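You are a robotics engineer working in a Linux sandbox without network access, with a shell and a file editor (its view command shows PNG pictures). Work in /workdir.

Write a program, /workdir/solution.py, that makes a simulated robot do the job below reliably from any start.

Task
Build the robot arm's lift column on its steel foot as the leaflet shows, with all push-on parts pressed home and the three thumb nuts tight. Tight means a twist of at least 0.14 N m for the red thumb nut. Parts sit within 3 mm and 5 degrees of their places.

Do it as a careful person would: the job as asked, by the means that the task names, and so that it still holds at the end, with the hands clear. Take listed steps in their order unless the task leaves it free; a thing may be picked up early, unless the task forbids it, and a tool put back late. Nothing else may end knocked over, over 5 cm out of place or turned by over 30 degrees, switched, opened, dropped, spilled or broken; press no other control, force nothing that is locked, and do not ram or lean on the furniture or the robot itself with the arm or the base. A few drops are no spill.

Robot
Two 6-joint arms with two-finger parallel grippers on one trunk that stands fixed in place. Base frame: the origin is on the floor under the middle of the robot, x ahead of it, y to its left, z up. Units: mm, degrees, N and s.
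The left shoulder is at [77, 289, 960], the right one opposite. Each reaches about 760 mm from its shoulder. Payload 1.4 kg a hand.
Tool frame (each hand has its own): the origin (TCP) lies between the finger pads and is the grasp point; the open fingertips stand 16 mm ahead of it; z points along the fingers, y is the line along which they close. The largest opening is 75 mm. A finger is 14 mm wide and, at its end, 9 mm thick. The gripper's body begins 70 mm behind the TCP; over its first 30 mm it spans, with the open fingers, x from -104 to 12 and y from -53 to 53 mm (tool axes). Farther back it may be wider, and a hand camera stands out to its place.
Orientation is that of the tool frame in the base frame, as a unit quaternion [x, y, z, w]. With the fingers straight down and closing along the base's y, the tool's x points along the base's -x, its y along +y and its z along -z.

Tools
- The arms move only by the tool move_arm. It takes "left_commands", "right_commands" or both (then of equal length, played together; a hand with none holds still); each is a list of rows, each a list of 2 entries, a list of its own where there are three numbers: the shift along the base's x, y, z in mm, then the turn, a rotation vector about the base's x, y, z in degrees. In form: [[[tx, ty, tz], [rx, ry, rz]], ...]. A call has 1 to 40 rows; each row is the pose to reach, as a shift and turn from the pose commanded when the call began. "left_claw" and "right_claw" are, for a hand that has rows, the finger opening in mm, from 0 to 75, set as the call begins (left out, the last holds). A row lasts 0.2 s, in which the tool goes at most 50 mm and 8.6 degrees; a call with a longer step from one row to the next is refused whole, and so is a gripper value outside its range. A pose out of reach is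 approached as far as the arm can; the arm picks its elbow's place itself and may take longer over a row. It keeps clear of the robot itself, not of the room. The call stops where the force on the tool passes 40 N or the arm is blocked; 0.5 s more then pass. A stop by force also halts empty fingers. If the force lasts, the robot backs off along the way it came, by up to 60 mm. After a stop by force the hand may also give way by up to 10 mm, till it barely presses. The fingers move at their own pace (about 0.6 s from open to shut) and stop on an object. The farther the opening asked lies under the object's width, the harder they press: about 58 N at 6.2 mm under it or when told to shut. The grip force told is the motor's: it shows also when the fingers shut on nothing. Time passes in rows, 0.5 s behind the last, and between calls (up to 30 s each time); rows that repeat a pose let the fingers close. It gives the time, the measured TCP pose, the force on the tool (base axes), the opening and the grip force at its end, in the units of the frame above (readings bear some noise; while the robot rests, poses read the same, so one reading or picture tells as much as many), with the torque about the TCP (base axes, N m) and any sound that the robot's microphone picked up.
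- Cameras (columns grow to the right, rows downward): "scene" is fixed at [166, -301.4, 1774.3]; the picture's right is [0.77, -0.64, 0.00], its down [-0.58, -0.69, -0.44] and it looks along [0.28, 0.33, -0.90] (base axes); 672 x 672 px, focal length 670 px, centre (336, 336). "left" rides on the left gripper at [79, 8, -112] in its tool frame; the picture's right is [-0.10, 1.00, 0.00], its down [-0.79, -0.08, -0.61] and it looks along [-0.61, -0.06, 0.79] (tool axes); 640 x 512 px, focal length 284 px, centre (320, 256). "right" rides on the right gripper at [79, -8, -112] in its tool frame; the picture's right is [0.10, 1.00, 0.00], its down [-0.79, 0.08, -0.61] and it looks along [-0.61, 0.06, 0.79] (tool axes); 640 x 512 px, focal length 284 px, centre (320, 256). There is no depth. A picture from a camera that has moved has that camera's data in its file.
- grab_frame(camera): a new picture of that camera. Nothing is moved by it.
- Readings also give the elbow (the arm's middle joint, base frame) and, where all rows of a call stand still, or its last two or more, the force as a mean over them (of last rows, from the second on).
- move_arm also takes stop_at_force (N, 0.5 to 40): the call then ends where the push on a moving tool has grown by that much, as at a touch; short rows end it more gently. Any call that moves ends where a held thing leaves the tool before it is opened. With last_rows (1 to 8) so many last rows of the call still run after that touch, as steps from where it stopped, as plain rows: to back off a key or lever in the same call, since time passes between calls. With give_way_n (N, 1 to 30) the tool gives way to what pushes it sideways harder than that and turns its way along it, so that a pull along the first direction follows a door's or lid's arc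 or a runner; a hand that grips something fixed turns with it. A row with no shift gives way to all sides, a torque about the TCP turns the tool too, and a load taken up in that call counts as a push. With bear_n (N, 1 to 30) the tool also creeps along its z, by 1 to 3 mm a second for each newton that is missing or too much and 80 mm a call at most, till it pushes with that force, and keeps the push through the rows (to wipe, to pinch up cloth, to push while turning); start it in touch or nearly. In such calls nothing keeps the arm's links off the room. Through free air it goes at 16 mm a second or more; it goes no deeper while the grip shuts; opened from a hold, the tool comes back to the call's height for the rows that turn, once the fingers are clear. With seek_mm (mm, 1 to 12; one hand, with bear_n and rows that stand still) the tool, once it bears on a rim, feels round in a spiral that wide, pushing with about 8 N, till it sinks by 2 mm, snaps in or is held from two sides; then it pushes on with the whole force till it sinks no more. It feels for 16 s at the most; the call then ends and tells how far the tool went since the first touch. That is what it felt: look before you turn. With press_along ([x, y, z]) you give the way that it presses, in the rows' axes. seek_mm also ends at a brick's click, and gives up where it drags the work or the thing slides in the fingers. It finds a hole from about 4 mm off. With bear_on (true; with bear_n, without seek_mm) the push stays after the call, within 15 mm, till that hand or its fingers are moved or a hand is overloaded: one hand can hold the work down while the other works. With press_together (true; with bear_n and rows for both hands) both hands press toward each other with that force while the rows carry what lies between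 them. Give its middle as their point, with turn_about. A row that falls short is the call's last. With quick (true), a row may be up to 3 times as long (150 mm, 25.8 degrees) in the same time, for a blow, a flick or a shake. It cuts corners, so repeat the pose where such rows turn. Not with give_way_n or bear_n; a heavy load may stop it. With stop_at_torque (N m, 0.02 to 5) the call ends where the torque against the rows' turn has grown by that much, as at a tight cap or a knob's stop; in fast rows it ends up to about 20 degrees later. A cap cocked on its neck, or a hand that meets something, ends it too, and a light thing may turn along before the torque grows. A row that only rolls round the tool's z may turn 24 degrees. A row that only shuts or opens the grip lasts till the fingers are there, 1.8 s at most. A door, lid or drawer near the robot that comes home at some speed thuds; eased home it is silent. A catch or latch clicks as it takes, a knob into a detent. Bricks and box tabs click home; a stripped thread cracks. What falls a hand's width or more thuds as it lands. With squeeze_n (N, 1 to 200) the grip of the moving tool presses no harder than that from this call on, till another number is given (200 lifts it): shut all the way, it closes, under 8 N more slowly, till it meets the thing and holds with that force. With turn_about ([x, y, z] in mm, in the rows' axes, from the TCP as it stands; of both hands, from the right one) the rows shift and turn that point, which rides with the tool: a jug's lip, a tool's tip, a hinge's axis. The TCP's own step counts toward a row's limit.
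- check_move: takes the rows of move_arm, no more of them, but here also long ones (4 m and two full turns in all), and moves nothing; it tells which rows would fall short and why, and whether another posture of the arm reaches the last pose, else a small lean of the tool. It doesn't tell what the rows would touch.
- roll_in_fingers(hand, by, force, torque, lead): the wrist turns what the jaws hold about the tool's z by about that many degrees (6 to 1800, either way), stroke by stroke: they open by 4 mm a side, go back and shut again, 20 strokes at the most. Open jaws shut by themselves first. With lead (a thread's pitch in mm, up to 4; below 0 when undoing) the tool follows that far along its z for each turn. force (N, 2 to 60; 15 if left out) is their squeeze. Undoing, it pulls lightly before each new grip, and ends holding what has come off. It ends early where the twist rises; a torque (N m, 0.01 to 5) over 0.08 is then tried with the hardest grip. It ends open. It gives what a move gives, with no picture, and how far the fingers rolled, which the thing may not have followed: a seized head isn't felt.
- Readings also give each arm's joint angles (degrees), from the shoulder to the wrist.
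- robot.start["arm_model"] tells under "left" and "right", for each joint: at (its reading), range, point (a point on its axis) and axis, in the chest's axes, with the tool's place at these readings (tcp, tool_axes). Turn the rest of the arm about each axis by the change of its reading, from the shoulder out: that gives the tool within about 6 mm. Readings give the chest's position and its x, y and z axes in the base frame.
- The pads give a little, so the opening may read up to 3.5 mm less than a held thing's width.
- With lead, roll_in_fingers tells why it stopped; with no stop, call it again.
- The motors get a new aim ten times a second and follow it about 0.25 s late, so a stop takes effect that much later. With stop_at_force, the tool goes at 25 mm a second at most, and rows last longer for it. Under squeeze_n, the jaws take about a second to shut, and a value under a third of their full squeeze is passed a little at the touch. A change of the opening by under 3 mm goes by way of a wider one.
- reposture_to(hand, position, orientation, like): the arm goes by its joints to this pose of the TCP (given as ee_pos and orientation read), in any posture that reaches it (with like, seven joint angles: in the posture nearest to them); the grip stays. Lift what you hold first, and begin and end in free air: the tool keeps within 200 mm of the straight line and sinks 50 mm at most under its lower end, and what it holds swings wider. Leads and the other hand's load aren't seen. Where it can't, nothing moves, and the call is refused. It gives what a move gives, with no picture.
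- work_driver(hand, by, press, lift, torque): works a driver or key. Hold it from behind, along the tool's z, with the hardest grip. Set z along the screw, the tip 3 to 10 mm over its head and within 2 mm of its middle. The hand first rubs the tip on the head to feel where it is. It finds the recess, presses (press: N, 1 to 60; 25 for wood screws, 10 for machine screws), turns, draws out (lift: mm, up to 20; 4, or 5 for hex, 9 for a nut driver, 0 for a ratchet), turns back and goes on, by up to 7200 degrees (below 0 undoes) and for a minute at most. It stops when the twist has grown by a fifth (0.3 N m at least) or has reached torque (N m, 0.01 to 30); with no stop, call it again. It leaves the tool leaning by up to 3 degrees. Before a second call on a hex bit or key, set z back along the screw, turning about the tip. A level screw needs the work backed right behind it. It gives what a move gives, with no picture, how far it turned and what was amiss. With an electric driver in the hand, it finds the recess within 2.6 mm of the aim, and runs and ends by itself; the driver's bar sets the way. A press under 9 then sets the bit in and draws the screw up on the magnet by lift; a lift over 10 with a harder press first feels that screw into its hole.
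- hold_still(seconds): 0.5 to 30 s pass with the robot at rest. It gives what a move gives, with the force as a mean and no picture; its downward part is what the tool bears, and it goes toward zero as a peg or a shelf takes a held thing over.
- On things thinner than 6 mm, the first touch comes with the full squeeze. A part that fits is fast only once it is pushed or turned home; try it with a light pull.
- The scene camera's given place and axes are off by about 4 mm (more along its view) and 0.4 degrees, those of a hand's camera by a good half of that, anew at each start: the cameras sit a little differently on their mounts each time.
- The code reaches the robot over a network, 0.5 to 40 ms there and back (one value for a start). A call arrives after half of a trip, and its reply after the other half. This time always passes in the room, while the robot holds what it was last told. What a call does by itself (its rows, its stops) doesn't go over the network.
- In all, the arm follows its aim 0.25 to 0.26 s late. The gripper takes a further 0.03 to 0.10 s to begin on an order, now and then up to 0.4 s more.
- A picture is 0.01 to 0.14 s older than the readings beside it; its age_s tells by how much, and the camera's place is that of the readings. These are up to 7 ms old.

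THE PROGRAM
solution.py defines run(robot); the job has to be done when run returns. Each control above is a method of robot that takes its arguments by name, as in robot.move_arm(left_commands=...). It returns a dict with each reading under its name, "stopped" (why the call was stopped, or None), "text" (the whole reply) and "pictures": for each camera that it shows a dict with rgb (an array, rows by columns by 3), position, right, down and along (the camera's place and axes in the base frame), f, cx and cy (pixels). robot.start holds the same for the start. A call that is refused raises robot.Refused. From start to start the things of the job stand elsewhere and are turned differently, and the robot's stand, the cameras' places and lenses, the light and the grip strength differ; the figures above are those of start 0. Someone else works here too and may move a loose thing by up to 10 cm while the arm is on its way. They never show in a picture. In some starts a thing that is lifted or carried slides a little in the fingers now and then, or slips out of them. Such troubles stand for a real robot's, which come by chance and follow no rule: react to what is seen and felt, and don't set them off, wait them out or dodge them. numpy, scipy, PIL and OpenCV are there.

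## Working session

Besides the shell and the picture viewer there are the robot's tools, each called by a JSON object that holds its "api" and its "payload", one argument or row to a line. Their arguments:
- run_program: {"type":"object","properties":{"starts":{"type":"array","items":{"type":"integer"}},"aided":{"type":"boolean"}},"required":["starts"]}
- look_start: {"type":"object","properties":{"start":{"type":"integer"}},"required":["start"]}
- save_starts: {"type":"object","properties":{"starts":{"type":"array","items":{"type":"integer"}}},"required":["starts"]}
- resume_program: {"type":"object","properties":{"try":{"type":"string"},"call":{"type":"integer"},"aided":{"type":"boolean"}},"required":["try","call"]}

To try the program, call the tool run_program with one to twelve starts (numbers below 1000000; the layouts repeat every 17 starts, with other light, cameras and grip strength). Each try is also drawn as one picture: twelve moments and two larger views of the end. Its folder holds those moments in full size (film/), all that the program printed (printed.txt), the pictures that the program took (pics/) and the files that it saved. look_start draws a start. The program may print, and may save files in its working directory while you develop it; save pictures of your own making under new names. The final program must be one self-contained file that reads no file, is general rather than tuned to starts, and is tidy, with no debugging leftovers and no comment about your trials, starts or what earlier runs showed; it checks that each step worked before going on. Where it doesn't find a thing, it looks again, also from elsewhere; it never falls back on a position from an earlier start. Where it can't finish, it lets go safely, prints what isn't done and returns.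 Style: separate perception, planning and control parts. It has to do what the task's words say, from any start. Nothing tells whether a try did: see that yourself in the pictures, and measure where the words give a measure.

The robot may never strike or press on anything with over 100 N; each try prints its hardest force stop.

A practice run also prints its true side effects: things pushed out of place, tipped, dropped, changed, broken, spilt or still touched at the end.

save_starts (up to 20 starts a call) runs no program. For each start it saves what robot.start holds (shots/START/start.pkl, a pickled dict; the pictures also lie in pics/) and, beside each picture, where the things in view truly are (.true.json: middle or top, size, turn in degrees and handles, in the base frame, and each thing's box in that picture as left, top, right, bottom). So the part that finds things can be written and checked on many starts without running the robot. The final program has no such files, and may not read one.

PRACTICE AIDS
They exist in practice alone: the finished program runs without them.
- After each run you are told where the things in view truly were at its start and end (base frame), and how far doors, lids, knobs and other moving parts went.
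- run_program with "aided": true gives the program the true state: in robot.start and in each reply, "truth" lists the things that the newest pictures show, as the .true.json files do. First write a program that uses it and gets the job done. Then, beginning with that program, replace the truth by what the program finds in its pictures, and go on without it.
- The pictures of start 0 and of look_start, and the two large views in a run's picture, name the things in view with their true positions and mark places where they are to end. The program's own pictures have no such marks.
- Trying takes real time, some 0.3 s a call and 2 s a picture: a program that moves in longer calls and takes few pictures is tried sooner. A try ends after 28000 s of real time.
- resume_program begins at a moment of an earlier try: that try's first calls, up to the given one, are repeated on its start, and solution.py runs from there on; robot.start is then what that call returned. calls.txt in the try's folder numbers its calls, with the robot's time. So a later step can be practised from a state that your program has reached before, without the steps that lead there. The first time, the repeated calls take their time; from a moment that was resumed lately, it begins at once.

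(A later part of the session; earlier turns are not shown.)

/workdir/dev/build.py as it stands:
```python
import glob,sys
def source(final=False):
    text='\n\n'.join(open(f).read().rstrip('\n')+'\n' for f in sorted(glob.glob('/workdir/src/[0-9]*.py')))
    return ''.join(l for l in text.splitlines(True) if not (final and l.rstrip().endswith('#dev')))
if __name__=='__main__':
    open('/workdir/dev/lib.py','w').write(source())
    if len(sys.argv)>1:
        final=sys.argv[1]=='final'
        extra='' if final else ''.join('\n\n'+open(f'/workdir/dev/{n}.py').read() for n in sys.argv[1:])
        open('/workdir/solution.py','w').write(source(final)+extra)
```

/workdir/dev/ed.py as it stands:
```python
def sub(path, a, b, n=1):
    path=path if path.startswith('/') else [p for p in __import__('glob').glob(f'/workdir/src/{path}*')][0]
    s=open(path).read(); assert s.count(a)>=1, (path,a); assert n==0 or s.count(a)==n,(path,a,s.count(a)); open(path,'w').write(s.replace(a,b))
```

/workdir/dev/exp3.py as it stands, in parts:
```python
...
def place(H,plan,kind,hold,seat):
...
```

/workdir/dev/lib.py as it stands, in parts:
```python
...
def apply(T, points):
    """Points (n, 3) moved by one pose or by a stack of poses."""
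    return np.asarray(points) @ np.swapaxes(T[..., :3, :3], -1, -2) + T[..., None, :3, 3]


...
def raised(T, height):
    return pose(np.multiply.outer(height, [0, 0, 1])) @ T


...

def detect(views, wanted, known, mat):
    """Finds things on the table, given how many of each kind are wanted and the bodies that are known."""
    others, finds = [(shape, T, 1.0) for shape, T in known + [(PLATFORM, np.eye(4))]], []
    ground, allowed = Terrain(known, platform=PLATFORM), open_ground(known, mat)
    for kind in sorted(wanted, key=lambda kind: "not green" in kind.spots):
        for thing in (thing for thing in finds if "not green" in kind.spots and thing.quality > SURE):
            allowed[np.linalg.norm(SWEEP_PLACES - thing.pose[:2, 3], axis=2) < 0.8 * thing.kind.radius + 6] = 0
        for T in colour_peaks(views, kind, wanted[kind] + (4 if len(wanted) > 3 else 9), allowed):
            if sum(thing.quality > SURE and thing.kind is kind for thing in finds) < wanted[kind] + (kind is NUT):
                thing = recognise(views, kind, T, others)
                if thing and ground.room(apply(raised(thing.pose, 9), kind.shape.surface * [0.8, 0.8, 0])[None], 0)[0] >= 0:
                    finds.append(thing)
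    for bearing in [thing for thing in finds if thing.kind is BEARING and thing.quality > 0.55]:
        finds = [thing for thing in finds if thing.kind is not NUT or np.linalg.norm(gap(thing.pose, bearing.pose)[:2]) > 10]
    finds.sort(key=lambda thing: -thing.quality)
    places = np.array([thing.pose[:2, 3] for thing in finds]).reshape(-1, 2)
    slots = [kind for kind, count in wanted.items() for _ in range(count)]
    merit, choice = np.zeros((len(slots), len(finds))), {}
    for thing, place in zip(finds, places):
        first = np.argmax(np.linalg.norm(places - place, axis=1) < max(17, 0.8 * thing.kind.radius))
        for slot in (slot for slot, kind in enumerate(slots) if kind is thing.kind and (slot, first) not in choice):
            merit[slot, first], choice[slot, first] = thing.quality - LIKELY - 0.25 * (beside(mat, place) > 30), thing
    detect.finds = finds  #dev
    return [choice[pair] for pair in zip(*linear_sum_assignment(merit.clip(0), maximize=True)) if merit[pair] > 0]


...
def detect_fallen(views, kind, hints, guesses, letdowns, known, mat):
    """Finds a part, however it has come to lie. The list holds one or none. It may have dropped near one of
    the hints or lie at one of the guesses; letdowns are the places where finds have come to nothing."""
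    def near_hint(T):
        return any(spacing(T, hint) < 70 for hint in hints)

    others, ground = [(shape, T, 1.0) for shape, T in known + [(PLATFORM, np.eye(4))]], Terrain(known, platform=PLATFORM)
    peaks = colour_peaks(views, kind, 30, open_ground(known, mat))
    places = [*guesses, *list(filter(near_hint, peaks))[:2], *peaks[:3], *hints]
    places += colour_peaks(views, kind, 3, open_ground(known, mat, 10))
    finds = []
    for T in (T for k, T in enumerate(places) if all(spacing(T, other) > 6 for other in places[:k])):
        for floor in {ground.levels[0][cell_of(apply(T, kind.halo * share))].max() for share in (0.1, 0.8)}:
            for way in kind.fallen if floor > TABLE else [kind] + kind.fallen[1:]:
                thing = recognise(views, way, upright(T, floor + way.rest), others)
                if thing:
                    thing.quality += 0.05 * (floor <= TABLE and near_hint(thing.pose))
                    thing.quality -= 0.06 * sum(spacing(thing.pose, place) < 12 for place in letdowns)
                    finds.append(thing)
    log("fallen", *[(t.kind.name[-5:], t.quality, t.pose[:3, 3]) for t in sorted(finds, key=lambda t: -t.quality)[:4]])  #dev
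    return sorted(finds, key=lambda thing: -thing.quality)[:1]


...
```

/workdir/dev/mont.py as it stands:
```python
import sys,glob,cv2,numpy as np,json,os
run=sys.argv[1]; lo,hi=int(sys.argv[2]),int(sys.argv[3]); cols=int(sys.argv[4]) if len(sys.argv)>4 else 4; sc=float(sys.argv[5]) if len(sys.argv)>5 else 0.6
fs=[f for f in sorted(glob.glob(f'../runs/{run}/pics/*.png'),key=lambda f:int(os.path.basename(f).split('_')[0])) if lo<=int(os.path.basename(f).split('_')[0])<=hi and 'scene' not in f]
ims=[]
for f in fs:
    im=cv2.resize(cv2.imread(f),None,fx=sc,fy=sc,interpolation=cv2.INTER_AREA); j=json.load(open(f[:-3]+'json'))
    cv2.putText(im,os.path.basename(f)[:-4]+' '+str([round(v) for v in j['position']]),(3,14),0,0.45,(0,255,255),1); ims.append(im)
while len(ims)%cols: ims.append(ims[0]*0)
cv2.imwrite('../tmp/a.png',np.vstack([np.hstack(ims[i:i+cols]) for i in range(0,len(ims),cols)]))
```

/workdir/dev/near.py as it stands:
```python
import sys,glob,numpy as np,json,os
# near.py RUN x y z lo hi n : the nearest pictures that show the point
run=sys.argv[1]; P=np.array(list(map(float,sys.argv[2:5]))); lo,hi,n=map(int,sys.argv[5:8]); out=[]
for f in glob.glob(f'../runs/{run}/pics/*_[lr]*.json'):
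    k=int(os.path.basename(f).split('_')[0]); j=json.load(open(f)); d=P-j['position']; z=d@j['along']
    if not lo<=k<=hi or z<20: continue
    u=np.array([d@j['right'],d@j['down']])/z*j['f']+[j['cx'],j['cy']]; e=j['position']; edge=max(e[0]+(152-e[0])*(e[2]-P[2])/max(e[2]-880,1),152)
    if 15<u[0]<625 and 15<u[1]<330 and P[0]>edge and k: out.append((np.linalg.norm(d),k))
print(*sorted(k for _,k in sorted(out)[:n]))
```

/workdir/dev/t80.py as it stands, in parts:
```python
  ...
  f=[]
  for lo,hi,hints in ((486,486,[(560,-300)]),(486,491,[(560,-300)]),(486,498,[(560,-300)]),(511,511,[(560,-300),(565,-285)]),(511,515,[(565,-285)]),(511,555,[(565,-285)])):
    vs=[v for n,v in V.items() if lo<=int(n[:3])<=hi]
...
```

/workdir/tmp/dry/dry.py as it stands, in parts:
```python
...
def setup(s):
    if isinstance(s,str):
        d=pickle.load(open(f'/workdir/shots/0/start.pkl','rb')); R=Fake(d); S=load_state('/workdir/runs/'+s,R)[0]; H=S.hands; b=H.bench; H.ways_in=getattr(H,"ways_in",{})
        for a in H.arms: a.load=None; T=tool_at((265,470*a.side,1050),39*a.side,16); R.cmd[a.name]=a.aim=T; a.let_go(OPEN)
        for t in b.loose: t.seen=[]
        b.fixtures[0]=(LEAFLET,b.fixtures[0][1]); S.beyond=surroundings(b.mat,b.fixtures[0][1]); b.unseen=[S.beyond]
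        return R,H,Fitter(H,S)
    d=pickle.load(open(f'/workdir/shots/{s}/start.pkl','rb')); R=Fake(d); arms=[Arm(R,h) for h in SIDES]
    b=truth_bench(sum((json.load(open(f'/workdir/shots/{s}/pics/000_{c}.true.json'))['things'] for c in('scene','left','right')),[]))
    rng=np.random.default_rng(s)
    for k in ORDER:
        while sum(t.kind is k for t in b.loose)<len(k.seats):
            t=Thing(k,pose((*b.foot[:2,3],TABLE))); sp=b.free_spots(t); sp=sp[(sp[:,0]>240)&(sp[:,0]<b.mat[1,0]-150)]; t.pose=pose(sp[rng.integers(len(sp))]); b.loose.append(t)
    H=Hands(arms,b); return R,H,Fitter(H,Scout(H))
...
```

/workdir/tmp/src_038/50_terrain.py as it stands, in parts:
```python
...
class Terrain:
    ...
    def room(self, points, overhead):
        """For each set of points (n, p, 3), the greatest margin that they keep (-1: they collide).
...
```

```bash
cd /workdir/dev; cat > e91.py <<'EOF'
from ed import sub
sub('43','''def detect(views, wanted, known, mat):''','''def has_room(thing, ground):
    """Whether there is a thing, and nothing that is known stands in its place."""
    return thing and ground.room(apply(raised(thing.pose, 9), thing.kind.shape.surface * [0.8, 0.8, 0])[None], 0)[0] >= 0


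def detect(views, wanted, known, mat):''')
sub('43','''                if thing and ground.room(apply(raised(thing.pose, 9), kind.shape.surface * [0.8, 0.8, 0])[None], 0)[0] >= 0:
''','''                if has_room(thing, ground):
''')
sub('43','''                if thing:
                    thing.quality += 0.05''','''                if has_room(thing, ground):
                    thing.quality += 0.05''')
EOF
python e91.py; python build.py; cat ../src/50_terrain.py | sed -n 1,75p; sed -i 's/((486,486,\[(560,-300)\]),(486,491,\[(560,-300)\]),(486,498,\[(560,-300)\]),(511,511,\[(560,-300),(565,-285)\]),/(/' t80.py; python t80.py; python mont.py 038_start143 153 200 4 0.6
```

```text
# ======================================================================================
# Planning: free space and paths
# ======================================================================================

CELL = 2.0
MAP_CORNER, MAP_SIZE = np.array([-100, -800]), (520, 800)
MARGINS = np.array([0, 2, 4, 6, 9, 13, 18, 24])
ROOMY = 18


def cell_of(points):
    x, y = (((points[..., k] - MAP_CORNER[k]) / CELL + 0.5).astype(np.int32).clip(0, MAP_SIZE[k] - 1) for k in (0, 1))
    return x * MAP_SIZE[1] + y


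class Terrain:
    """Height maps of bodies, given as (shape, pose), and of further points, grown by each of the margins."""

    def __init__(self, bodies, points=np.zeros((0, 3)), platform=PLATFORM_ZONE):
        height = np.full(MAP_SIZE, TABLE, np.float32)
        solids = [apply(T, solid) for shape, T in [(platform, np.eye(4)), *bodies] for solid in shape.pieces]
        for corners in sorted(solids, key=lambda corners: corners[:, 2].max()):
            outline = np.round((corners[:, :2] - MAP_CORNER) / CELL * 8).astype(np.int32)[:, ::-1].copy()
            cv2.fillConvexPoly(height, cv2.convexHull(outline), max(corners[:, 2].max(), TABLE), shift=3)
        if len(points):
            tops = np.zeros(MAP_SIZE, np.float32)
            np.maximum.at(tops.ravel(), cell_of(points), points[:, 2].astype(np.float32))
            height = np.maximum(height, cv2.dilate(tops, np.ones((15, 15), np.uint8)))
        self.levels = []
        for margin in MARGINS:
            r = int(np.ceil(margin / CELL))
            near = np.hypot(*np.mgrid[-r:r + 1, -r:r + 1]) <= margin / CELL + 0.3
            self.levels.append(cv2.dilate(height, near.astype(np.uint8)).ravel())

    def room(self, points, overhead):
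        """For each set of points (n, p, 3), the greatest margin that they keep (-1: they collide).
        overhead is the share of the margin that each point must also keep upward."""
        cells, z = cell_of(points), points[..., 2]
        overhead = np.broadcast_to(overhead, z.shape)
        room = np.full(len(points), MARGINS[-1])
        owner = np.broadcast_to(np.arange(len(points))[:, None], z.shape)
        for level, margin, less in zip(self.levels[::-1], MARGINS[::-1], [*MARGINS[-2::-1], -1]):
            hit = z - overhead * margin < level[cells]
            cells, z, overhead, owner = cells[hit], z[hit], overhead[hit], owner[hit]
            room[owner] = less
        return room


@lru_cache(1)
def own_body():
    return Terrain([])


def arm_room(terrain, side, q, opening, load=None, at_work=False):
    """The margin that an arm keeps at each of the postures q, with load (points, tool frame) in
    its hand. At work, the finger tips may come right down to what lies under them."""
    q = np.reshape(q, (-1, 6))
    hand = hand_points(side, round(opening))[::1 if at_work else 3]
    load = np.zeros((0, 3)) if load is None else load
    overhead = np.ones(len(hand) + len(load) + len(WRIST_POINTS) + len(FOREARM_POINTS))
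    if at_work:
        overhead[:len(hand) + len(load)] = np.r_[np.clip(-hand[:, 2] / 60, 0, 0.7), np.zeros(len(load))]
    return np.concatenate([terrain.room(arm_points(side, batch, np.vstack([hand, load])), overhead)
                           for batch in np.array_split(q, len(q) // 40 + 1)])


JOINT_TRAVEL = np.array([9.0, 9, 7, 4.5, 3.5, 2.5])


def distance_between(a, b):
    return np.linalg.norm((a - b) * JOINT_TRAVEL, axis=-1)


def joint_line(a, b, step=14.0):
    n = int(distance_between(a, b) / step) + 1
511 515 peaks [[382.0, 52.0], [448.0, -146.0], [518.0, -18.0], [410.0, -6.0]]
fallen ( 1 71,0.65,[565.9 -259.8 740.3]) ( 1 90,0.54,[564.7 -258.0 742.2]) ( 1 90,0.53,[524.6 -28.0 749.2])
10
511 555 peaks [[412.0, -8.0], [414.0, 54.0], [490.0, 50.0], [558.0, -256.0]]
fallen ( 1 71,0.67,[565.9 -259.9 740.4]) ( 1 71,0.66,[565.9 -259.8 740.3]) ( 1 90,0.59,[564.7 -258.0 742.2]) ( 1 71,0.55,[552.8 252.2 751.8])
35
```

View /workdir/tmp/a.png

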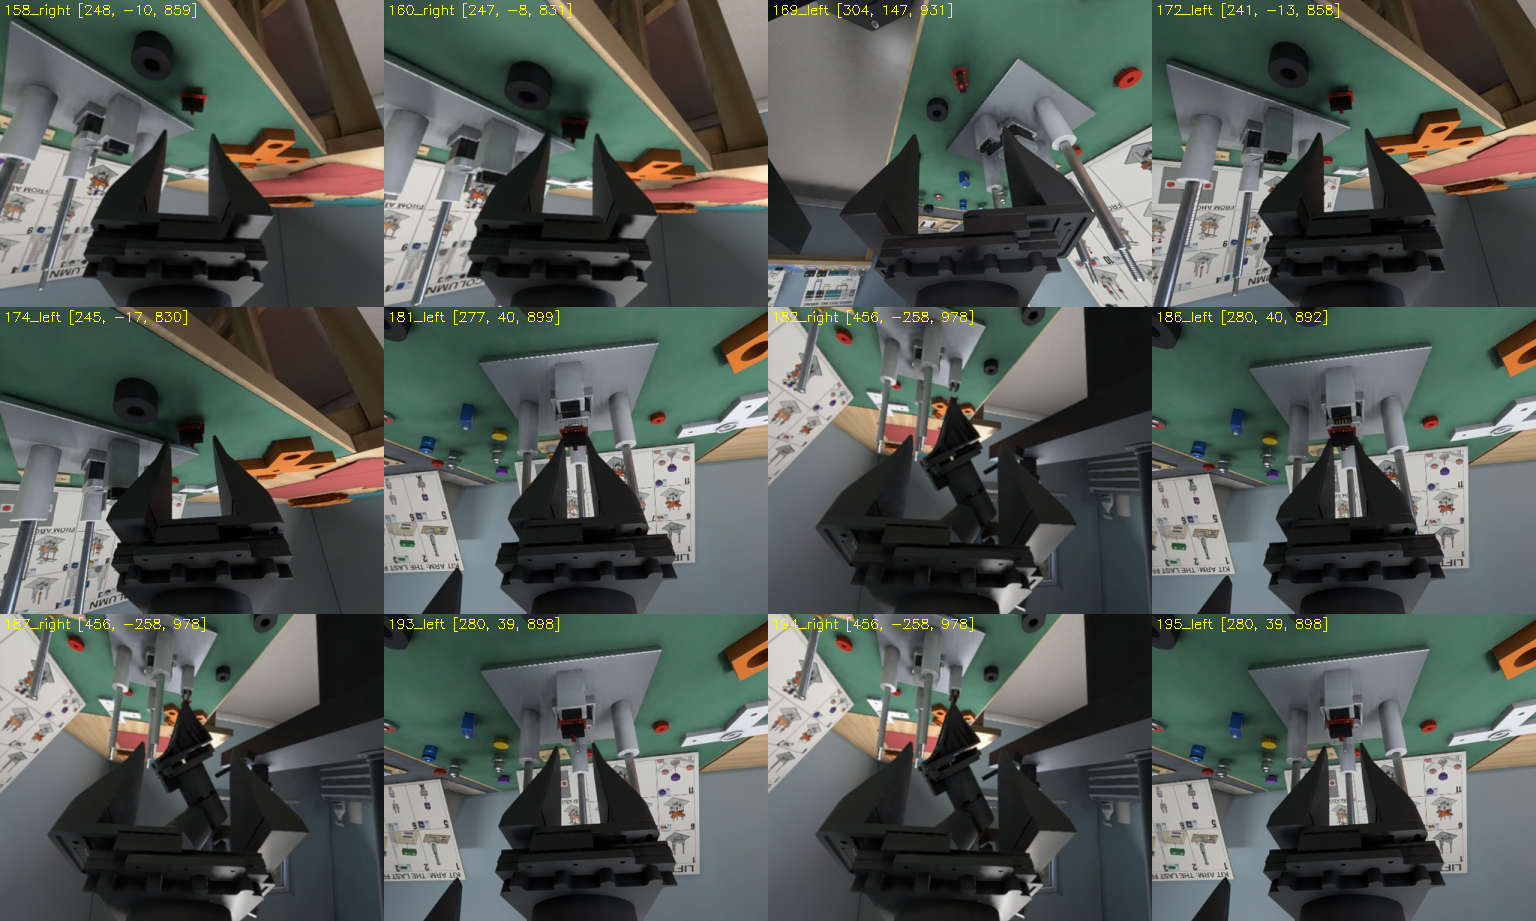

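```bash
cd /workdir/dev; python build.py final; python chk.py; python dry.py 0-5 030_start77/state0.pkl; cp ../solution.py ../tmp/final_039.py; cp -r ../src ../tmp/src_039
```

```text
unused local is_home {'sureness'}
S 030_start77/state0.pkl: Traceback (most recent call last):
  File "/workdir/dev/dry.py", line 57, in <module>
    if i>=lo: F.fit_part(kind,seat)
              ~~~~~~~~~~^^^^^^^^^^^
  File "/workdir/dev/lib.py", line 2597, in fit_part
    self.scout.letdowns.clear()
    ^^^^^^^^^^^^^^^^^^^
AttributeError: 'Scout' object has no attribute 'letdowns'
```

```bash
cd /workdir/dev; sed -i 's/H.ways_in=getattr(H,"ways_in",{})/H.ways_in=getattr(H,"ways_in",{}); S.letdowns=[]/' dry.py; python dry.py 0-3 030_start77/state0.pkl; grep -n "Misfit" ../solution.py
```

```text
S 030_start77/state0.pkl: moto Rl0 r-21; swit Rl-10 r24; coup r-21; | calls 70 t 145 cpu 43
```

{"api": "run_program", "payload": {
  "starts": [128,130,133,134,138,140]
}}

```text
start 128: the program ran to its end; ended at 2313 s after 844 calls; force stops 0; side effects: none; picture: runs/040_start128/film.png
truly, at the start (base frame, mm): column foot middle [353.0, 174.0, 838.0], turned -89.0 degrees; stepper motor middle [503.0, 236.0, 772.0], turned -97.0 degrees; orange carriage middle [287.0, 376.0, 751.0], turned -110.0 degrees; blue micro servo middle [291.0, 52.0, 758.0], turned -130.0 degrees; white top plate middle [456.0, 364.0, 749.0], turned -100.0 degrees; red-sealed ball bearing middle [482.0, 168.0, 746.0], turned -2.0 degrees; black bump stop middle [253.0, -91.0, 750.0], turned 172.0 degrees; flanged rod bearing middle [617.0, -100.0, 760.0], turned 57.0 degrees; black bump stop middle [384.0, -150.0, 750.0], turned -87.0 degrees; flanged rod bearing middle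 [397.0, 36.0, 760.0], turned 45.0 degrees; black bump stop middle [310.0, -107.0, 750.0], turned 37.0 degrees; flanged rod bearing middle [240.0, 172.0, 760.0], turned -175.0 degrees; blue shaft coupler middle [432.0, -55.0, 754.0], turned -87.0 degrees; threaded spindle middle [493.0, 105.0, 815.0], turned -90.0 degrees; limit switch module middle [235.0, 123.0, 755.0], turned 144.0 degrees; yellow pinion middle [520.0, -110.0, 749.0], turned 176.0 degrees
truly, at the end (base frame, mm): column foot middle [353.0, 176.0, 838.0], turned -90.0 degrees; stepper motor middle [344.0, 175.0, 780.0], turned -90.0 degrees; orange carriage middle [355.0, 175.0, 842.0], turned -90.0 degrees; blue micro servo middle [296.0, 175.0, 857.0], turned 90.0 degrees; white top plate middle [377.0, 175.0, 924.0], turned -90.0 degrees; red-sealed ball bearing middle [348.0, 175.0, 931.0], turned 41.0 degrees; flanged rod bearing middle [348.0, 118.0, 853.0], turned 77.0 degrees; black bump stop middle [348.0, 233.0, 825.0], turned 169.0 degrees; flanged rod bearing middle [406.0, 176.0, 853.0], turned 100.0 degrees; black bump stop middle [406.0, 176.0, 825.0], turned 80.0 degrees; flanged rod bearing middle [348.0, 234.0, 853.0], turned -110.0 degrees; blue shaft coupler middle [348.0, 175.0, 810.0], turned 124.0 degrees; threaded spindle middle [348.0, 175.0, 881.0], turned -96.0 degrees; limit switch module middle [296.0, 176.0, 811.0], turned 90.0 degrees; yellow pinion middle [296.0, 175.0, 875.0], turned -153.0 degrees; purple hand wheel middle [348.0, 175.0, 952.0], turned -29.0 degrees
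The lift column is built.

start 130: the program ran to its end; ended at 2265 s after 787 calls; force stops 0; side effects: none; picture: runs/040_start130/film.png
truly, at the start (base frame, mm): column foot middle [348.0, 39.0, 838.0], turned 12.0 degrees; stepper motor middle [498.0, 67.0, 772.0], turned -71.0 degrees; orange carriage middle [277.0, 264.0, 751.0], turned 52.0 degrees; blue micro servo middle [663.0, -196.0, 758.0], turned 74.0 degrees; white top plate middle [474.0, 252.0, 749.0], turned -95.0 degrees; red-sealed ball bearing middle [317.0, -156.0, 746.0], turned -158.0 degrees; black bump stop middle [402.0, -260.0, 750.0], turned 167.0 degrees; flanged rod bearing middle [215.0, 97.0, 760.0], turned -171.0 degrees; black bump stop middle [232.0, -119.0, 750.0], turned 149.0 degrees; flanged rod bearing middle [485.0, -80.0, 760.0], turned 123.0 degrees; black bump stop middle [528.0, -140.0, 750.0], turned 85.0 degrees; flanged rod bearing middle [320.0, -216.0, 760.0], turned -57.0 degrees; blue shaft coupler middle [467.0, -169.0, 754.0], turned -40.0 degrees; threaded spindle middle [493.0, 5.0, 815.0], turned -90.0 degrees; limit switch module middle [247.0, -195.0, 755.0], turned -41.0 degrees; yellow pinion middle [579.0, -148.0, 749.0], turned -172.0 degrees
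truly, at the end (base frame, mm): column foot middle [348.0, 39.0, 838.0], turned 12.0 degrees; stepper motor middle [350.0, 30.0, 780.0], turned 12.0 degrees; orange carriage middle [347.0, 41.0, 842.0], turned 12.0 degrees; blue micro servo middle [359.0, -17.0, 857.0], turned -167.0 degrees; white top plate middle [344.0, 63.0, 924.0], turned 12.0 degrees; red-sealed ball bearing middle [349.0, 34.0, 931.0], turned -133.0 degrees; black bump stop middle [293.0, 22.0, 825.0], turned 150.0 degrees; flanged rod bearing middle [292.0, 22.0, 853.0], turned -26.0 degrees; flanged rod bearing middle [406.0, 46.0, 853.0], turned -148.0 degrees; flanged rod bearing middle [337.0, 91.0, 853.0], turned -94.0 degrees; blue shaft coupler middle [349.0, 34.0, 810.0], turned -88.0 degrees; threaded spindle middle [349.0, 34.0, 881.0], turned -78.0 degrees; limit switch module middle [360.0, -17.0, 811.0], turned -167.0 degrees; yellow pinion middle [359.0, -17.0, 875.0], turned -100.0 degrees; purple hand wheel middle [349.0, 34.0, 952.0], turned 31.0 degrees; red thumb nut middle [337.0, 91.0, 933.0], turned -132.0 degrees
Trouble with the stepper motor: it isn't where it was.
Trouble with the bump stop: it slipped out of the fingers.
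The lift column is built.

start 133: the program did not end by itself; ended at 250 s after 153 calls; force stops 0; side effects: none; picture: runs/040_start133/film.png
truly, at the start (base frame, mm): column foot middle [435.0, 9.0, 838.0], turned -89.0 degrees; stepper motor middle [594.0, 101.0, 772.0], turned 74.0 degrees; orange carriage middle [409.0, 267.0, 751.0], turned 0.0 degrees; blue micro servo middle [606.0, -158.0, 758.0], turned 91.0 degrees; white top plate middle [568.0, 223.0, 749.0], turned -94.0 degrees; red-sealed ball bearing middle [643.0, -235.0, 746.0], turned -52.0 degrees; black bump stop middle [347.0, 160.0, 750.0], turned 90.0 degrees; flanged rod bearing middle [434.0, -151.0, 760.0], turned 9.0 degrees; black bump stop middle [407.0, -215.0, 750.0], turned 135.0 degrees; flanged rod bearing middle [544.0, -204.0, 760.0], turned 116.0 degrees; black bump stop middle [340.0, -284.0, 750.0], turned -7.0 degrees; flanged rod bearing middle [507.0, -303.0, 760.0], turned -45.0 degrees; blue shaft coupler middle [345.0, -105.0, 754.0], turned 170.0 degrees; threaded spindle middle [593.0, -45.0, 815.0], turned -90.0 degrees; limit switch module middle [552.0, -123.0, 755.0], turned 53.0 degrees; yellow pinion middle [449.0, -319.0, 748.0], turned -29.0 degrees
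truly, at the end (base frame, mm): column foot middle [435.0, 9.0, 838.0], turned -89.0 degrees; stepper motor middle [594.0, 101.0, 772.0], turned 74.0 degrees; orange carriage middle [409.0, 267.0, 751.0], turned 0.0 degrees; blue micro servo middle [606.0, -158.0, 758.0], turned 91.0 degrees; white top plate middle [568.0, 223.0, 749.0], turned -94.0 degrees; red-sealed ball bearing middle [643.0, -235.0, 746.0], turned -52.0 degrees; flanged rod bearing middle [434.0, -151.0, 760.0], turned 9.0 degrees; black bump stop middle [407.0, -215.0, 750.0], turned 135.0 degrees; flanged rod bearing middle [544.0, -204.0, 760.0], turned 116.0 degrees; black bump stop middle [340.0, -284.0, 750.0], turned -7.0 degrees; flanged rod bearing middle [507.0, -303.0, 760.0], turned -45.0 degrees; blue shaft coupler middle [345.0, -105.0, 754.0], turned 170.0 degrees; threaded spindle middle [593.0, -45.0, 815.0], turned -90.0 degrees; yellow pinion middle [449.0, -319.0, 748.0], turned -29.0 degrees; purple hand wheel middle [578.0, -283.0, 752.0], turned -10.0 degrees; red thumb nut middle [563.0, 41.0, 748.0], turned -13.0 degrees

start 134: the program ran to its end; ended at 4404 s after 1466 calls; force stops 0; side effects: none; picture: runs/040_start134/film.png
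truly, at the start (base frame, mm): column foot middle [448.0, 10.0, 838.0], turned -90.0 degrees; stepper motor middle [591.0, 58.0, 772.0], turned -87.0 degrees; orange carriage middle [426.0, 225.0, 751.0], turned -101.0 degrees; blue micro servo middle [485.0, -245.0, 758.0], turned -70.0 degrees; white top plate middle [572.0, 225.0, 749.0], turned -90.0 degrees; red-sealed ball bearing middle [336.0, 37.0, 746.0], turned -31.0 degrees; black bump stop middle [390.0, -123.0, 750.0], turned -33.0 degrees; flanged rod bearing middle [589.0, -139.0, 760.0], turned -82.0 degrees; black bump stop middle [333.0, -242.0, 750.0], turned -23.0 degrees; flanged rod bearing middle [394.0, -255.0, 760.0], turned -103.0 degrees; black bump stop middle [385.0, -198.0, 750.0], turned 64.0 degrees; flanged rod bearing middle [565.0, -229.0, 760.0], turned -137.0 degrees; blue shaft coupler middle [486.0, -104.0, 754.0], turned -7.0 degrees; threaded spindle middle [593.0, -45.0, 815.0], turned -90.0 degrees; limit switch module middle [721.0, -289.0, 755.0], turned 32.0 degrees; yellow pinion middle [339.0, -71.0, 749.0], turned 93.0 degrees
truly, at the end (base frame, mm): column foot middle [448.0, 10.0, 838.0], turned -90.0 degrees; stepper motor middle [441.0, 7.0, 786.0], turned -91.0 degrees; orange carriage middle [426.0, 225.0, 751.0], turned -101.0 degrees; blue micro servo middle [485.0, -245.0, 758.0], turned -70.0 degrees; white top plate middle [572.0, 225.0, 749.0], turned -90.0 degrees; red-sealed ball bearing middle [336.0, 37.0, 746.0], turned -31.0 degrees; black bump stop middle [390.0, -123.0, 750.0], turned -33.0 degrees; flanged rod bearing middle [589.0, -139.0, 760.0], turned -82.0 degrees; flanged rod bearing middle [394.0, -255.0, 760.0], turned -103.0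 degrees; black bump stop middle [385.0, -198.0, 750.0], turned 64.0 degrees; flanged rod bearing middle [565.0, -229.0, 760.0], turned -137.0 degrees; blue shaft coupler middle [486.0, -104.0, 754.0], turned -7.0 degrees; threaded spindle middle [593.0, -45.0, 815.0], turned -90.0 degrees; limit switch module middle [721.0, -289.0, 755.0], turned 32.0 degrees; yellow pinion middle [339.0, -71.0, 749.0], turned 93.0 degrees; purple hand wheel middle [596.0, -1.0, 752.0], turned -167.0 degrees
Trouble with the stepper motor: it slipped out of the fingers.
Trouble with the stepper motor: the fingers have missed it.
Trouble with the stepper motor: the fingers have missed it.
Trouble with the stepper motor: it isn't where it was.
Trouble with the stepper motor: it isn't where it was.
Trouble with the stepper motor: it isn't where it was.
Trouble with the stepper motor: it isn't where it was.
Trouble with the stepper motor: it has been moved.
Trouble with the stepper motor: it is out of reach.
Trouble with the stepper motor: the fingers have missed it.
Trouble with the stepper motor: the fingers have missed it.
Trouble with the stepper motor: it isn't where it was.
Trouble with the stepper motor: it isn't where it was.
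Stopped at the stepper motor: it failed time and again: it isn't where it was.
Not fitted: stepper motor, limit switch, shaft coupler, spindle, bump stop, bump stop, bump stop, carriage, rod bearing, rod bearing, rod bearing, servo, pinion, top plate, ball bearing, thumb nut, thumb nut, thumb nut, hand wheel.

start 138: the program ran to its end; ended at 2325 s after 886 calls; force stops 0; side effects: none; picture: runs/040_start138/film.png
truly, at the start (base frame, mm): column foot middle [507.0, 9.0, 838.0], turned -87.0 degrees; stepper motor middle [486.0, 155.0, 772.0], turned 140.0 degrees; orange carriage middle [449.0, 294.0, 751.0], turned 95.0 degrees; blue micro servo middle [551.0, -182.0, 758.0], turned 171.0 degrees; white top plate middle [599.0, 243.0, 749.0], turned -81.0 degrees; red-sealed ball bearing middle [395.0, 56.0, 746.0], turned -62.0 degrees; black bump stop middle [391.0, 170.0, 750.0], turned -98.0 degrees; flanged rod bearing middle [595.0, -123.0, 760.0], turned -180.0 degrees; black bump stop middle [476.0, -160.0, 750.0], turned -55.0 degrees; flanged rod bearing middle [685.0, -246.0, 760.0], turned 136.0 degrees; black bump stop middle [395.0, -253.0, 750.0], turned -73.0 degrees; flanged rod bearing middle [516.0, -230.0, 760.0], turned -5.0 degrees; blue shaft coupler middle [524.0, -123.0, 754.0], turned 38.0 degrees; threaded spindle middle [643.0, -45.0, 815.0], turned -90.0 degrees; limit switch module middle [719.0, -301.0, 755.0], turned 12.0 degrees; yellow pinion middle [575.0, -242.0, 749.0], turned 180.0 degrees
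truly, at the end (base frame, mm): column foot middle [507.0, 9.0, 838.0], turned -87.0 degrees; stepper motor middle [498.0, 8.0, 780.0], turned -88.0 degrees; orange carriage middle [508.0, 9.0, 842.0], turned -87.0 degrees; blue micro servo middle [449.0, 6.0, 857.0], turned 92.0 degrees; white top plate middle [530.0, 10.0, 924.0], turned -87.0 degrees; red-sealed ball bearing middle [501.0, 8.0, 931.0], turned -66.0 degrees; flanged rod bearing middle [504.0, -49.0, 853.0], turned -172.0 degrees; flanged rod bearing middle [498.0, 67.0, 853.0], turned 136.0 degrees; black bump stop middle [559.0, 12.0, 825.0], turned -89.0 degrees; flanged rod bearing middle [559.0, 12.0, 853.0], turned -33.0 degrees; threaded spindle middle [501.0, 8.0, 881.0], turned -82.0 degrees; limit switch module middle [450.0, 6.0, 811.0], turned 93.0 degrees; yellow pinion middle [449.0, 6.0, 875.0], turned 69.0 degrees; purple hand wheel middle [501.0, 8.0, 952.0], turned -161.0 degrees; red thumb nut middle [504.0, -49.0, 933.0], turned 64.0 degrees; red thumb nut middle [499.0, 67.0, 933.0], turned 102.0 degrees
The lift column is built.

start 140: the program ran to its end; ended at 1889 s after 683 calls; force stops 0; side effects: none; picture: runs/040_start140/film.png
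truly, at the start (base frame, mm): column foot middle [352.0, -32.0, 838.0], turned -92.0 degrees; stepper motor middle [478.0, 51.0, 772.0], turned -91.0 degrees; orange carriage middle [309.0, 162.0, 751.0], turned 0.0 degrees; blue micro servo middle [480.0, -203.0, 758.0], turned 62.0 degrees; white top plate middle [504.0, 264.0, 749.0], turned -3.0 degrees; red-sealed ball bearing middle [400.0, -248.0, 746.0], turned -107.0 degrees; black bump stop middle [233.0, -108.0, 750.0], turned 153.0 degrees; flanged rod bearing middle [288.0, -195.0, 760.0], turned 48.0 degrees; black bump stop middle [236.0, -6.0, 750.0], turned 148.0 degrees; flanged rod bearing middle [275.0, -269.0, 760.0], turned -90.0 degrees; black bump stop middle [515.0, -284.0, 750.0], turned 51.0 degrees; blue shaft coupler middle [428.0, -346.0, 754.0], turned 44.0 degrees; threaded spindle middle [493.0, -95.0, 815.0], turned -90.0 degrees; limit switch module middle [571.0, -327.0, 755.0], turned -72.0 degrees; yellow pinion middle [312.0, -328.0, 749.0], turned 165.0 degrees; purple hand wheel middle [643.0, -344.0, 752.0], turned -163.0 degrees
truly, at the end (base frame, mm): column foot middle [352.0, -32.0, 838.0], turned -92.0 degrees; stepper motor middle [344.0, -32.0, 780.0], turned -92.0 degrees; orange carriage middle [354.0, -32.0, 842.0], turned -92.0 degrees; blue micro servo middle [295.0, -31.0, 857.0], turned 88.0 degrees; white top plate middle [376.0, -32.0, 924.0], turned -92.0 degrees; red-sealed ball bearing middle [347.0, -32.0, 931.0], turned -78.0 degrees; flanged rod bearing middle [348.0, 26.0, 853.0], turned 75.0 degrees; black bump stop middle [345.0, -89.0, 825.0], turned -15.0 degrees; flanged rod bearing middle [345.0, -90.0, 853.0], turned -13.0 degrees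; black bump stop middle [404.0, -34.0, 825.0], turned 57.0 degrees; flanged rod bearing middle [404.0, -34.0, 853.0], turned 86.0 degrees; threaded spindle middle [347.0, -32.0, 881.0], turned -74.0 degrees; yellow pinion middle [295.0, -31.0, 875.0], turned -70.0 degrees; purple hand wheel middle [347.0, -32.0, 952.0], turned -123.0 degrees; red thumb nut middle [345.0, -90.0, 933.0], turned 35.0 degrees; red thumb nut middle [405.0, -34.0, 933.0], turned -130.0 degrees
The lift column is built.
```

```bash
cd /workdir/runs; ls -la --time-style=full-iso 040_start*/calls.txt 040_start*/film.png; cat 040_start133/printed.txt; tail -22 040_start133/calls.txt; ls -la --time-style=full-iso 040_start133/pics | tail -8; nproc; free -g; uptime
```

```text
-rw-r--r-- 1 agent agent   18570 1970-01-01 00:00:00.000000000 +0000 040_start128/calls.txt
-rw-r--r-- 1 agent agent 1268660 1970-01-01 00:00:00.000000000 +0000 040_start128/film.png
-rw-r--r-- 1 agent agent   17291 1970-01-01 00:00:00.000000000 +0000 040_start130/calls.txt
-rw-r--r-- 1 agent agent 1170306 1970-01-01 00:00:00.000000000 +0000 040_start130/film.png
-rw-r--r-- 1 agent agent    3203 1970-01-01 00:00:00.000000000 +0000 040_start133/calls.txt
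-rw-r--r-- 1 agent agent 1277205 1970-01-01 00:00:00.000000000 +0000 040_start133/film.png
-rw-r--r-- 1 agent agent   33550 1970-01-01 00:00:00.000000000 +0000 040_start134/calls.txt
-rw-r--r-- 1 agent agent 1281893 1970-01-01 00:00:00.000000000 +0000 040_start134/film.png
-rw-r--r-- 1 agent agent   19453 1970-01-01 00:00:00.000000000 +0000 040_start138/calls.txt
-rw-r--r-- 1 agent agent 1350341 1970-01-01 00:00:00.000000000 +0000 040_start138/film.png
-rw-r--r-- 1 agent agent   14879 1970-01-01 00:00:00.000000000 +0000 040_start140/calls.txt
-rw-r--r-- 1 agent agent 1210772 1970-01-01 00:00:00.000000000 +0000 040_start140/film.png
132 233.0 s move_arm
133 233.0 s grab_frame
134 234.7 s move_arm
135 234.7 s grab_frame
136 238.1 s move_arm
137 238.1 s grab_frame
138 239.6 s move_arm
139 239.6 s grab_frame
140 240.9 s move_arm
141 240.9 s grab_frame
142 241.9 s move_arm
143 241.9 s grab_frame
144 243.0 s move_arm
145 243.0 s grab_frame
146 244.4 s move_arm
147 244.4 s grab_frame
148 245.6 s move_arm
149 245.6 s grab_frame
150 246.6 s move_arm
151 246.6 s grab_frame
152 249.8 s move_arm
153 249.8 s grab_frame
-rw-r--r-- 1 agent agent    194 1970-01-01 00:00:00.000000000 +0000 171_left.json
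-rw-r--r-- 1 agent agent 385261 1970-01-01 00:00:00.000000000 +0000 171_left.png
-rw-r--r-- 1 agent agent    193 1970-01-01 00:00:00.000000000 +0000 173_left.json
-rw-r--r-- 1 agent agent 387426 1970-01-01 00:00:00.000000000 +0000 173_left.png
-rw-r--r-- 1 agent agent    194 1970-01-01 00:00:00.000000000 +0000 175_left.json
-rw-r--r-- 1 agent agent 383610 1970-01-01 00:00:00.000000000 +0000 175_left.png
-rw-r--r-- 1 agent agent    196 1970-01-01 00:00:00.000000000 +0000 177_left.json
-rw-r--r-- 1 agent agent 429885 1970-01-01 00:00:00.000000000 +0000 177_left.png
2
               total        used        free      shared  buff/cache   available
Mem:               3           0           3           0           0           3
Swap:              0           0           0
 06:50:27 up 14:17,  0 users,  load average: 0.01, 0.28, 0.46
```

View /workdir/runs/040_start133/film.png

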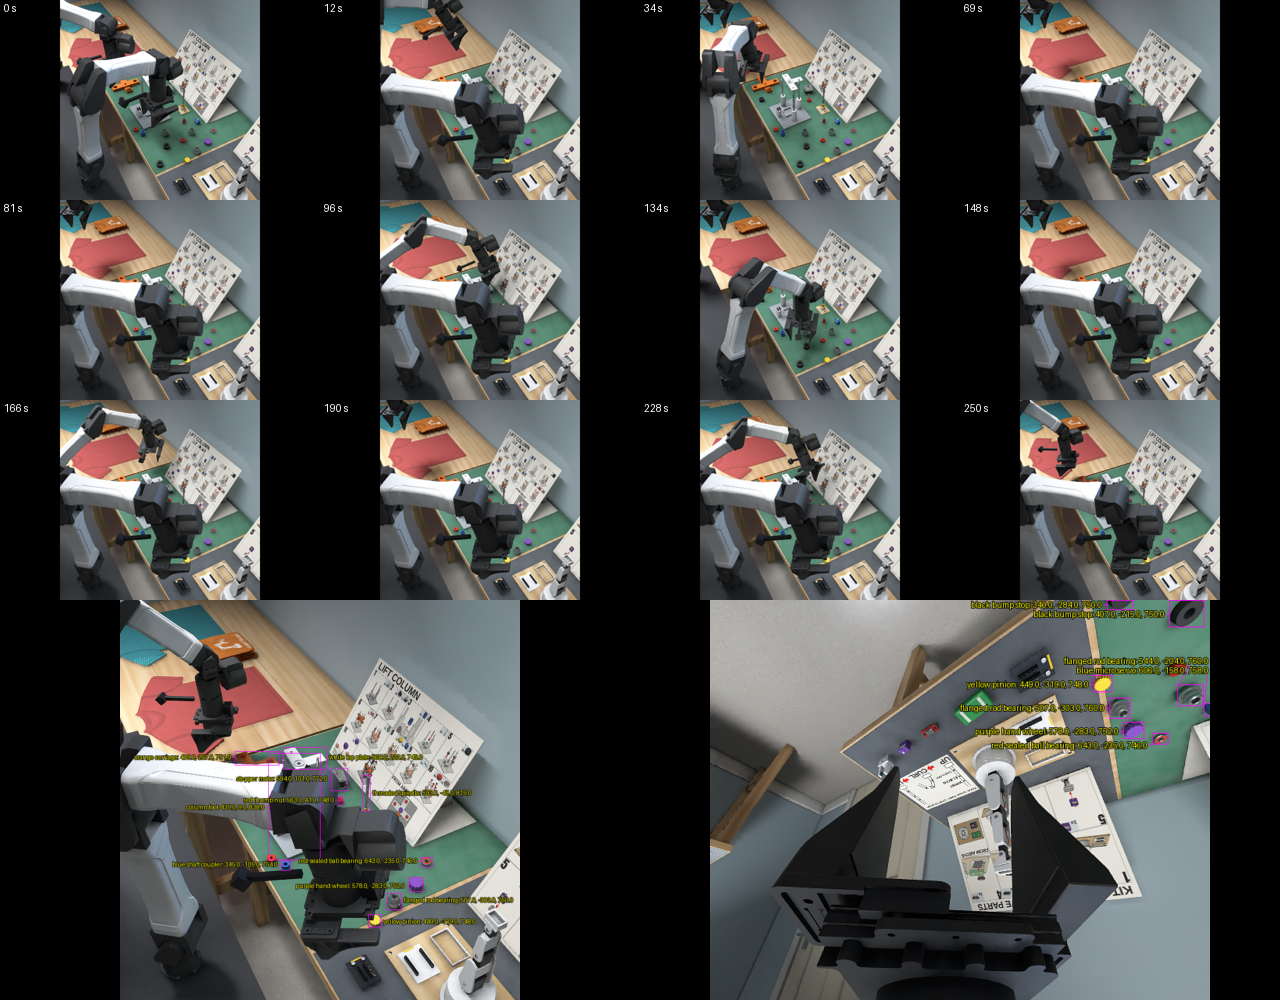

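View /workdir/runs/040_start134/film.png

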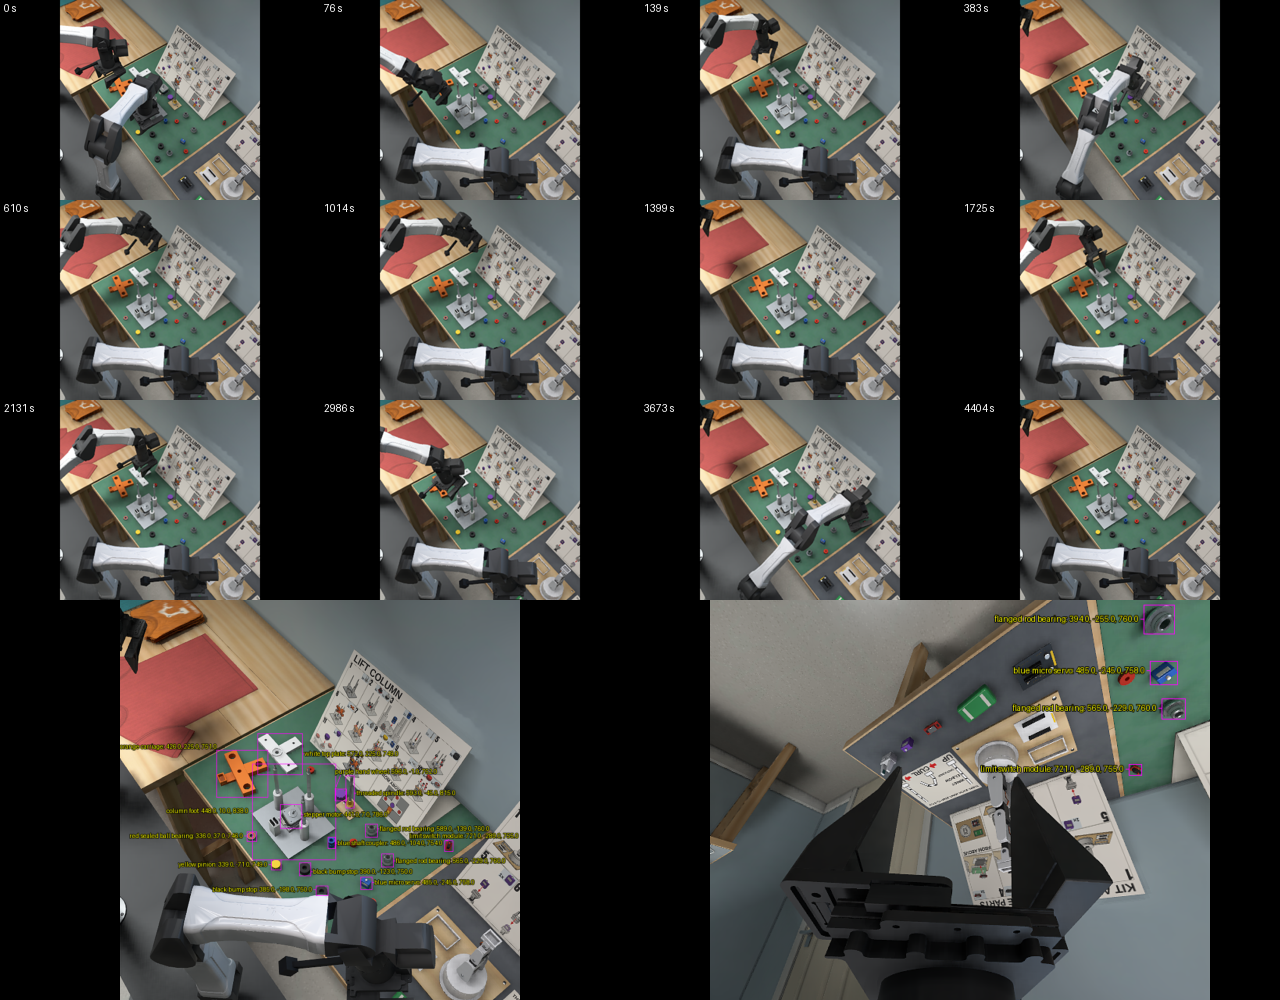

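```bash
cd /workdir/dev; python mont.py 040_start134 113 154 4 0.62; sed -n 95,135p ../runs/040_start134/calls.txt | tr '\n' ';'; cat ../src/49_sight.py; python near.py 040_start134 441 7 786 140 420 8
```

```text
95 184.5 s grab_frame;96 187.0 s move_arm;97 187.1 s grab_frame;98 188.4 s move_arm;99 189.8 s move_arm;100 191.3 s move_arm;101 196.4 s move_arm;102 197.3 s move_arm;103 198.8 s move_arm;104 200.6 s move_arm;105 202.0 s move_arm;106 212.0 s move_arm;107 219.8 s move_arm;108 219.9 s grab_frame;109 222.3 s move_arm;110 222.3 s grab_frame;111 224.0 s move_arm;112 225.5 s move_arm;113 226.8 s move_arm;114 232.4 s move_arm;115 232.4 s grab_frame;116 232.5 s grab_frame;117 236.3 s move_arm;118 241.0 s move_arm;119 244.8 s move_arm;120 244.8 s grab_frame;121 264.6 s move_arm;122 269.6 s move_arm;123 269.6 s grab_frame;124 273.4 s move_arm;125 278.1 s move_arm;126 278.9 s grab_frame;127 283.0 s move_arm;128 283.8 s grab_frame;129 287.9 s move_arm;130 288.7 s grab_frame;131 322.9 s move_arm;132 327.5 s move_arm;133 328.3 s grab_frame;134 331.3 s move_arm;135 332.1 s grab_frame;def anchor(view, bench, place, others=()):
    """Corrects a view's pose by the column's edges, above all by those near a place."""
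    pivot = pose(apply(inv(bench.foot), [place])[0])
    start = swing_search(view, bench.built, bench.foot, 2, others)
    result = fit([view], bench.built, start, [3, 3, 3, 0.6, 0.6, 0.6], bench.foot, others, pivot=pivot, near=70)
    if result.quality > 0.3:
        view.set_tool(bench.foot @ inv(result.pose) @ view.tool)
    anchor.quality = result.quality  #dev


def refit_foot(view, bench):
    """Fits the column, which may have been shifted and turned a little on the table."""
    steps = np.arange(-24, 25, 3)
    guesses = nudge(bench.foot, grid(steps, steps, [0], [0], [0], steps[2:-2] / 1.5))
    start = guesses[edge_scores(view, bench.built, bench.foot, guesses, most=200).argmax()]
    fits = [fit([view], bench.built, T, [10, 10, 2, 0.5, 0.5, 4], reaches=(6, 4, 3, 2, 1.5)) for T in (bench.foot, start)]
    return fits[int(fits[1].quality > fits[0].quality + 0.05)]


def squared_up(place, planned, point):
    """A part's pose in the tool frame once the pads have centred a point of it and set it square to them."""
    R = turn(turn_vector(place[:3, :3] @ planned[:3, :3].T) * [0, 1, 0]) @ planned[:3, :3]
    return pose(apply(place, [point])[0] * [1, 0, 1] - R @ point, R)


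SLIDES = np.insert(grid(np.arange(-8, 8.1), [0], np.arange(-8, 8.1), [0], np.arange(-16, 17, 4)), 5, 0, axis=1)


def fit_held(views, bench, kind, gripped, swivel):
    """The fit of a held part, given its pose in the tool frame as it was gripped, and whether it has
    slid since. The first view is the holding hand's own; a second tells how far from that the part is.
    Only of a large part do the pictures tell whether it has tipped between the pads."""
    bodies, others, hold = alone(kind.shape), bench.blockers(), inv(gripped)
    expected, pads = views[0].tool @ gripped, hinge(2, yaw_of(hold) + 180, apply(hold, [(0, 0, 10)])[0])

    def match(start, spread):
        spread = np.array([*spread[:3], *np.maximum(spread[3:], swivel / 2.5), swivel if kind.symmetry else 1e-3])
        result = fit(views[:1], bodies, start, spread, None, others, (7, 5, 4, 3, 2, 1.5), pads)
        if len(views) > 1:
            ray, steps = result.pose[:3, 3] - views[0].camera[:3, 3], np.arange(-7, 7.1, 0.5)
            guesses = pose(np.outer(steps, unit(ray))) @ result.pose
            scores = edge_scores(views[1], bodies, result.pose, guesses, others) * (1 - steps ** 2 / 200)
            result = fit(views, bodies, guesses[scores.argmax()], spread, start, others, (3, 2, 2, 1.5), pads)
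        return result

    firm = match(expected, (1.5, 0.8, 2, 0.4, 0.7))
    large = max(kind.radius, kind.height) > 33
    slides = SLIDES[large | (SLIDES[:, 4] == 0)]
    guesses = nudge(expected @ pads, slides) @ inv(pads)
    scores = sum(edge_scores(view, bodies, firm.pose, guesses, others, 150) for view in views)
    scores *= 1 - (slides ** 2 / [900, 1, 900, 1, 3000, 1]).sum(1)
    slid = match(guesses[scores.argmax()], (2, 0.8, 2, 0.4, 3 if large else 0.7))
    log("held", firm.quality, gap(expected @ pads, firm.pose @ pads), "slid", slid.quality, gap(expected @ pads, slid.pose @ pads))  #dev
    return (slid, True) if slid.quality > firm.quality + 0.07 else (firm, False)


def find_on_column(views, bench, kind, goal):
    """The nudge from its goal to where a part is seen, there or above, and how surely it is seen."""
    others, bodies, best = bench.blockers(), alone(kind.shape), (-1, 0)
    for start in np.arange(4, kind.entry + 10, 10):
        heights = start + np.arange(-5, 5, 0.7)
        T, guesses = raised(goal, start), raised(goal, heights)
        scores = sum(edge_scores(view, bodies, T, guesses, others) + 0.6 * colour_scores(view, kind, T, guesses, others)
                     for view in views)
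        best = max(best, (scores.max(), heights[scores.argmax()]))
    spread, findings = [1, 1, 2, 1, 1, 1.5 if kind.symmetry else 1e-3], []
    for height in (best[1], 0)[:1 + (best[1] > 2)]:
        result = fit(views, bodies, raised(goal, height), spread, others=others, reaches=(3, 2, 2, 1.5))
        colour = max(colour_scores(view, kind, result.pose, result.pose[None], others, 0)[0] for view in views)
        findings.append((gap(goal, result.pose), np.sqrt(result.quality * max(colour, 0.3))))
    log("on column", best[1], gap(goal, result.pose), result.quality, colour, result.edges)  #dev
    return max(findings, key=lambda finding: finding[1])
195 199 203 263 273 355 358 413
```

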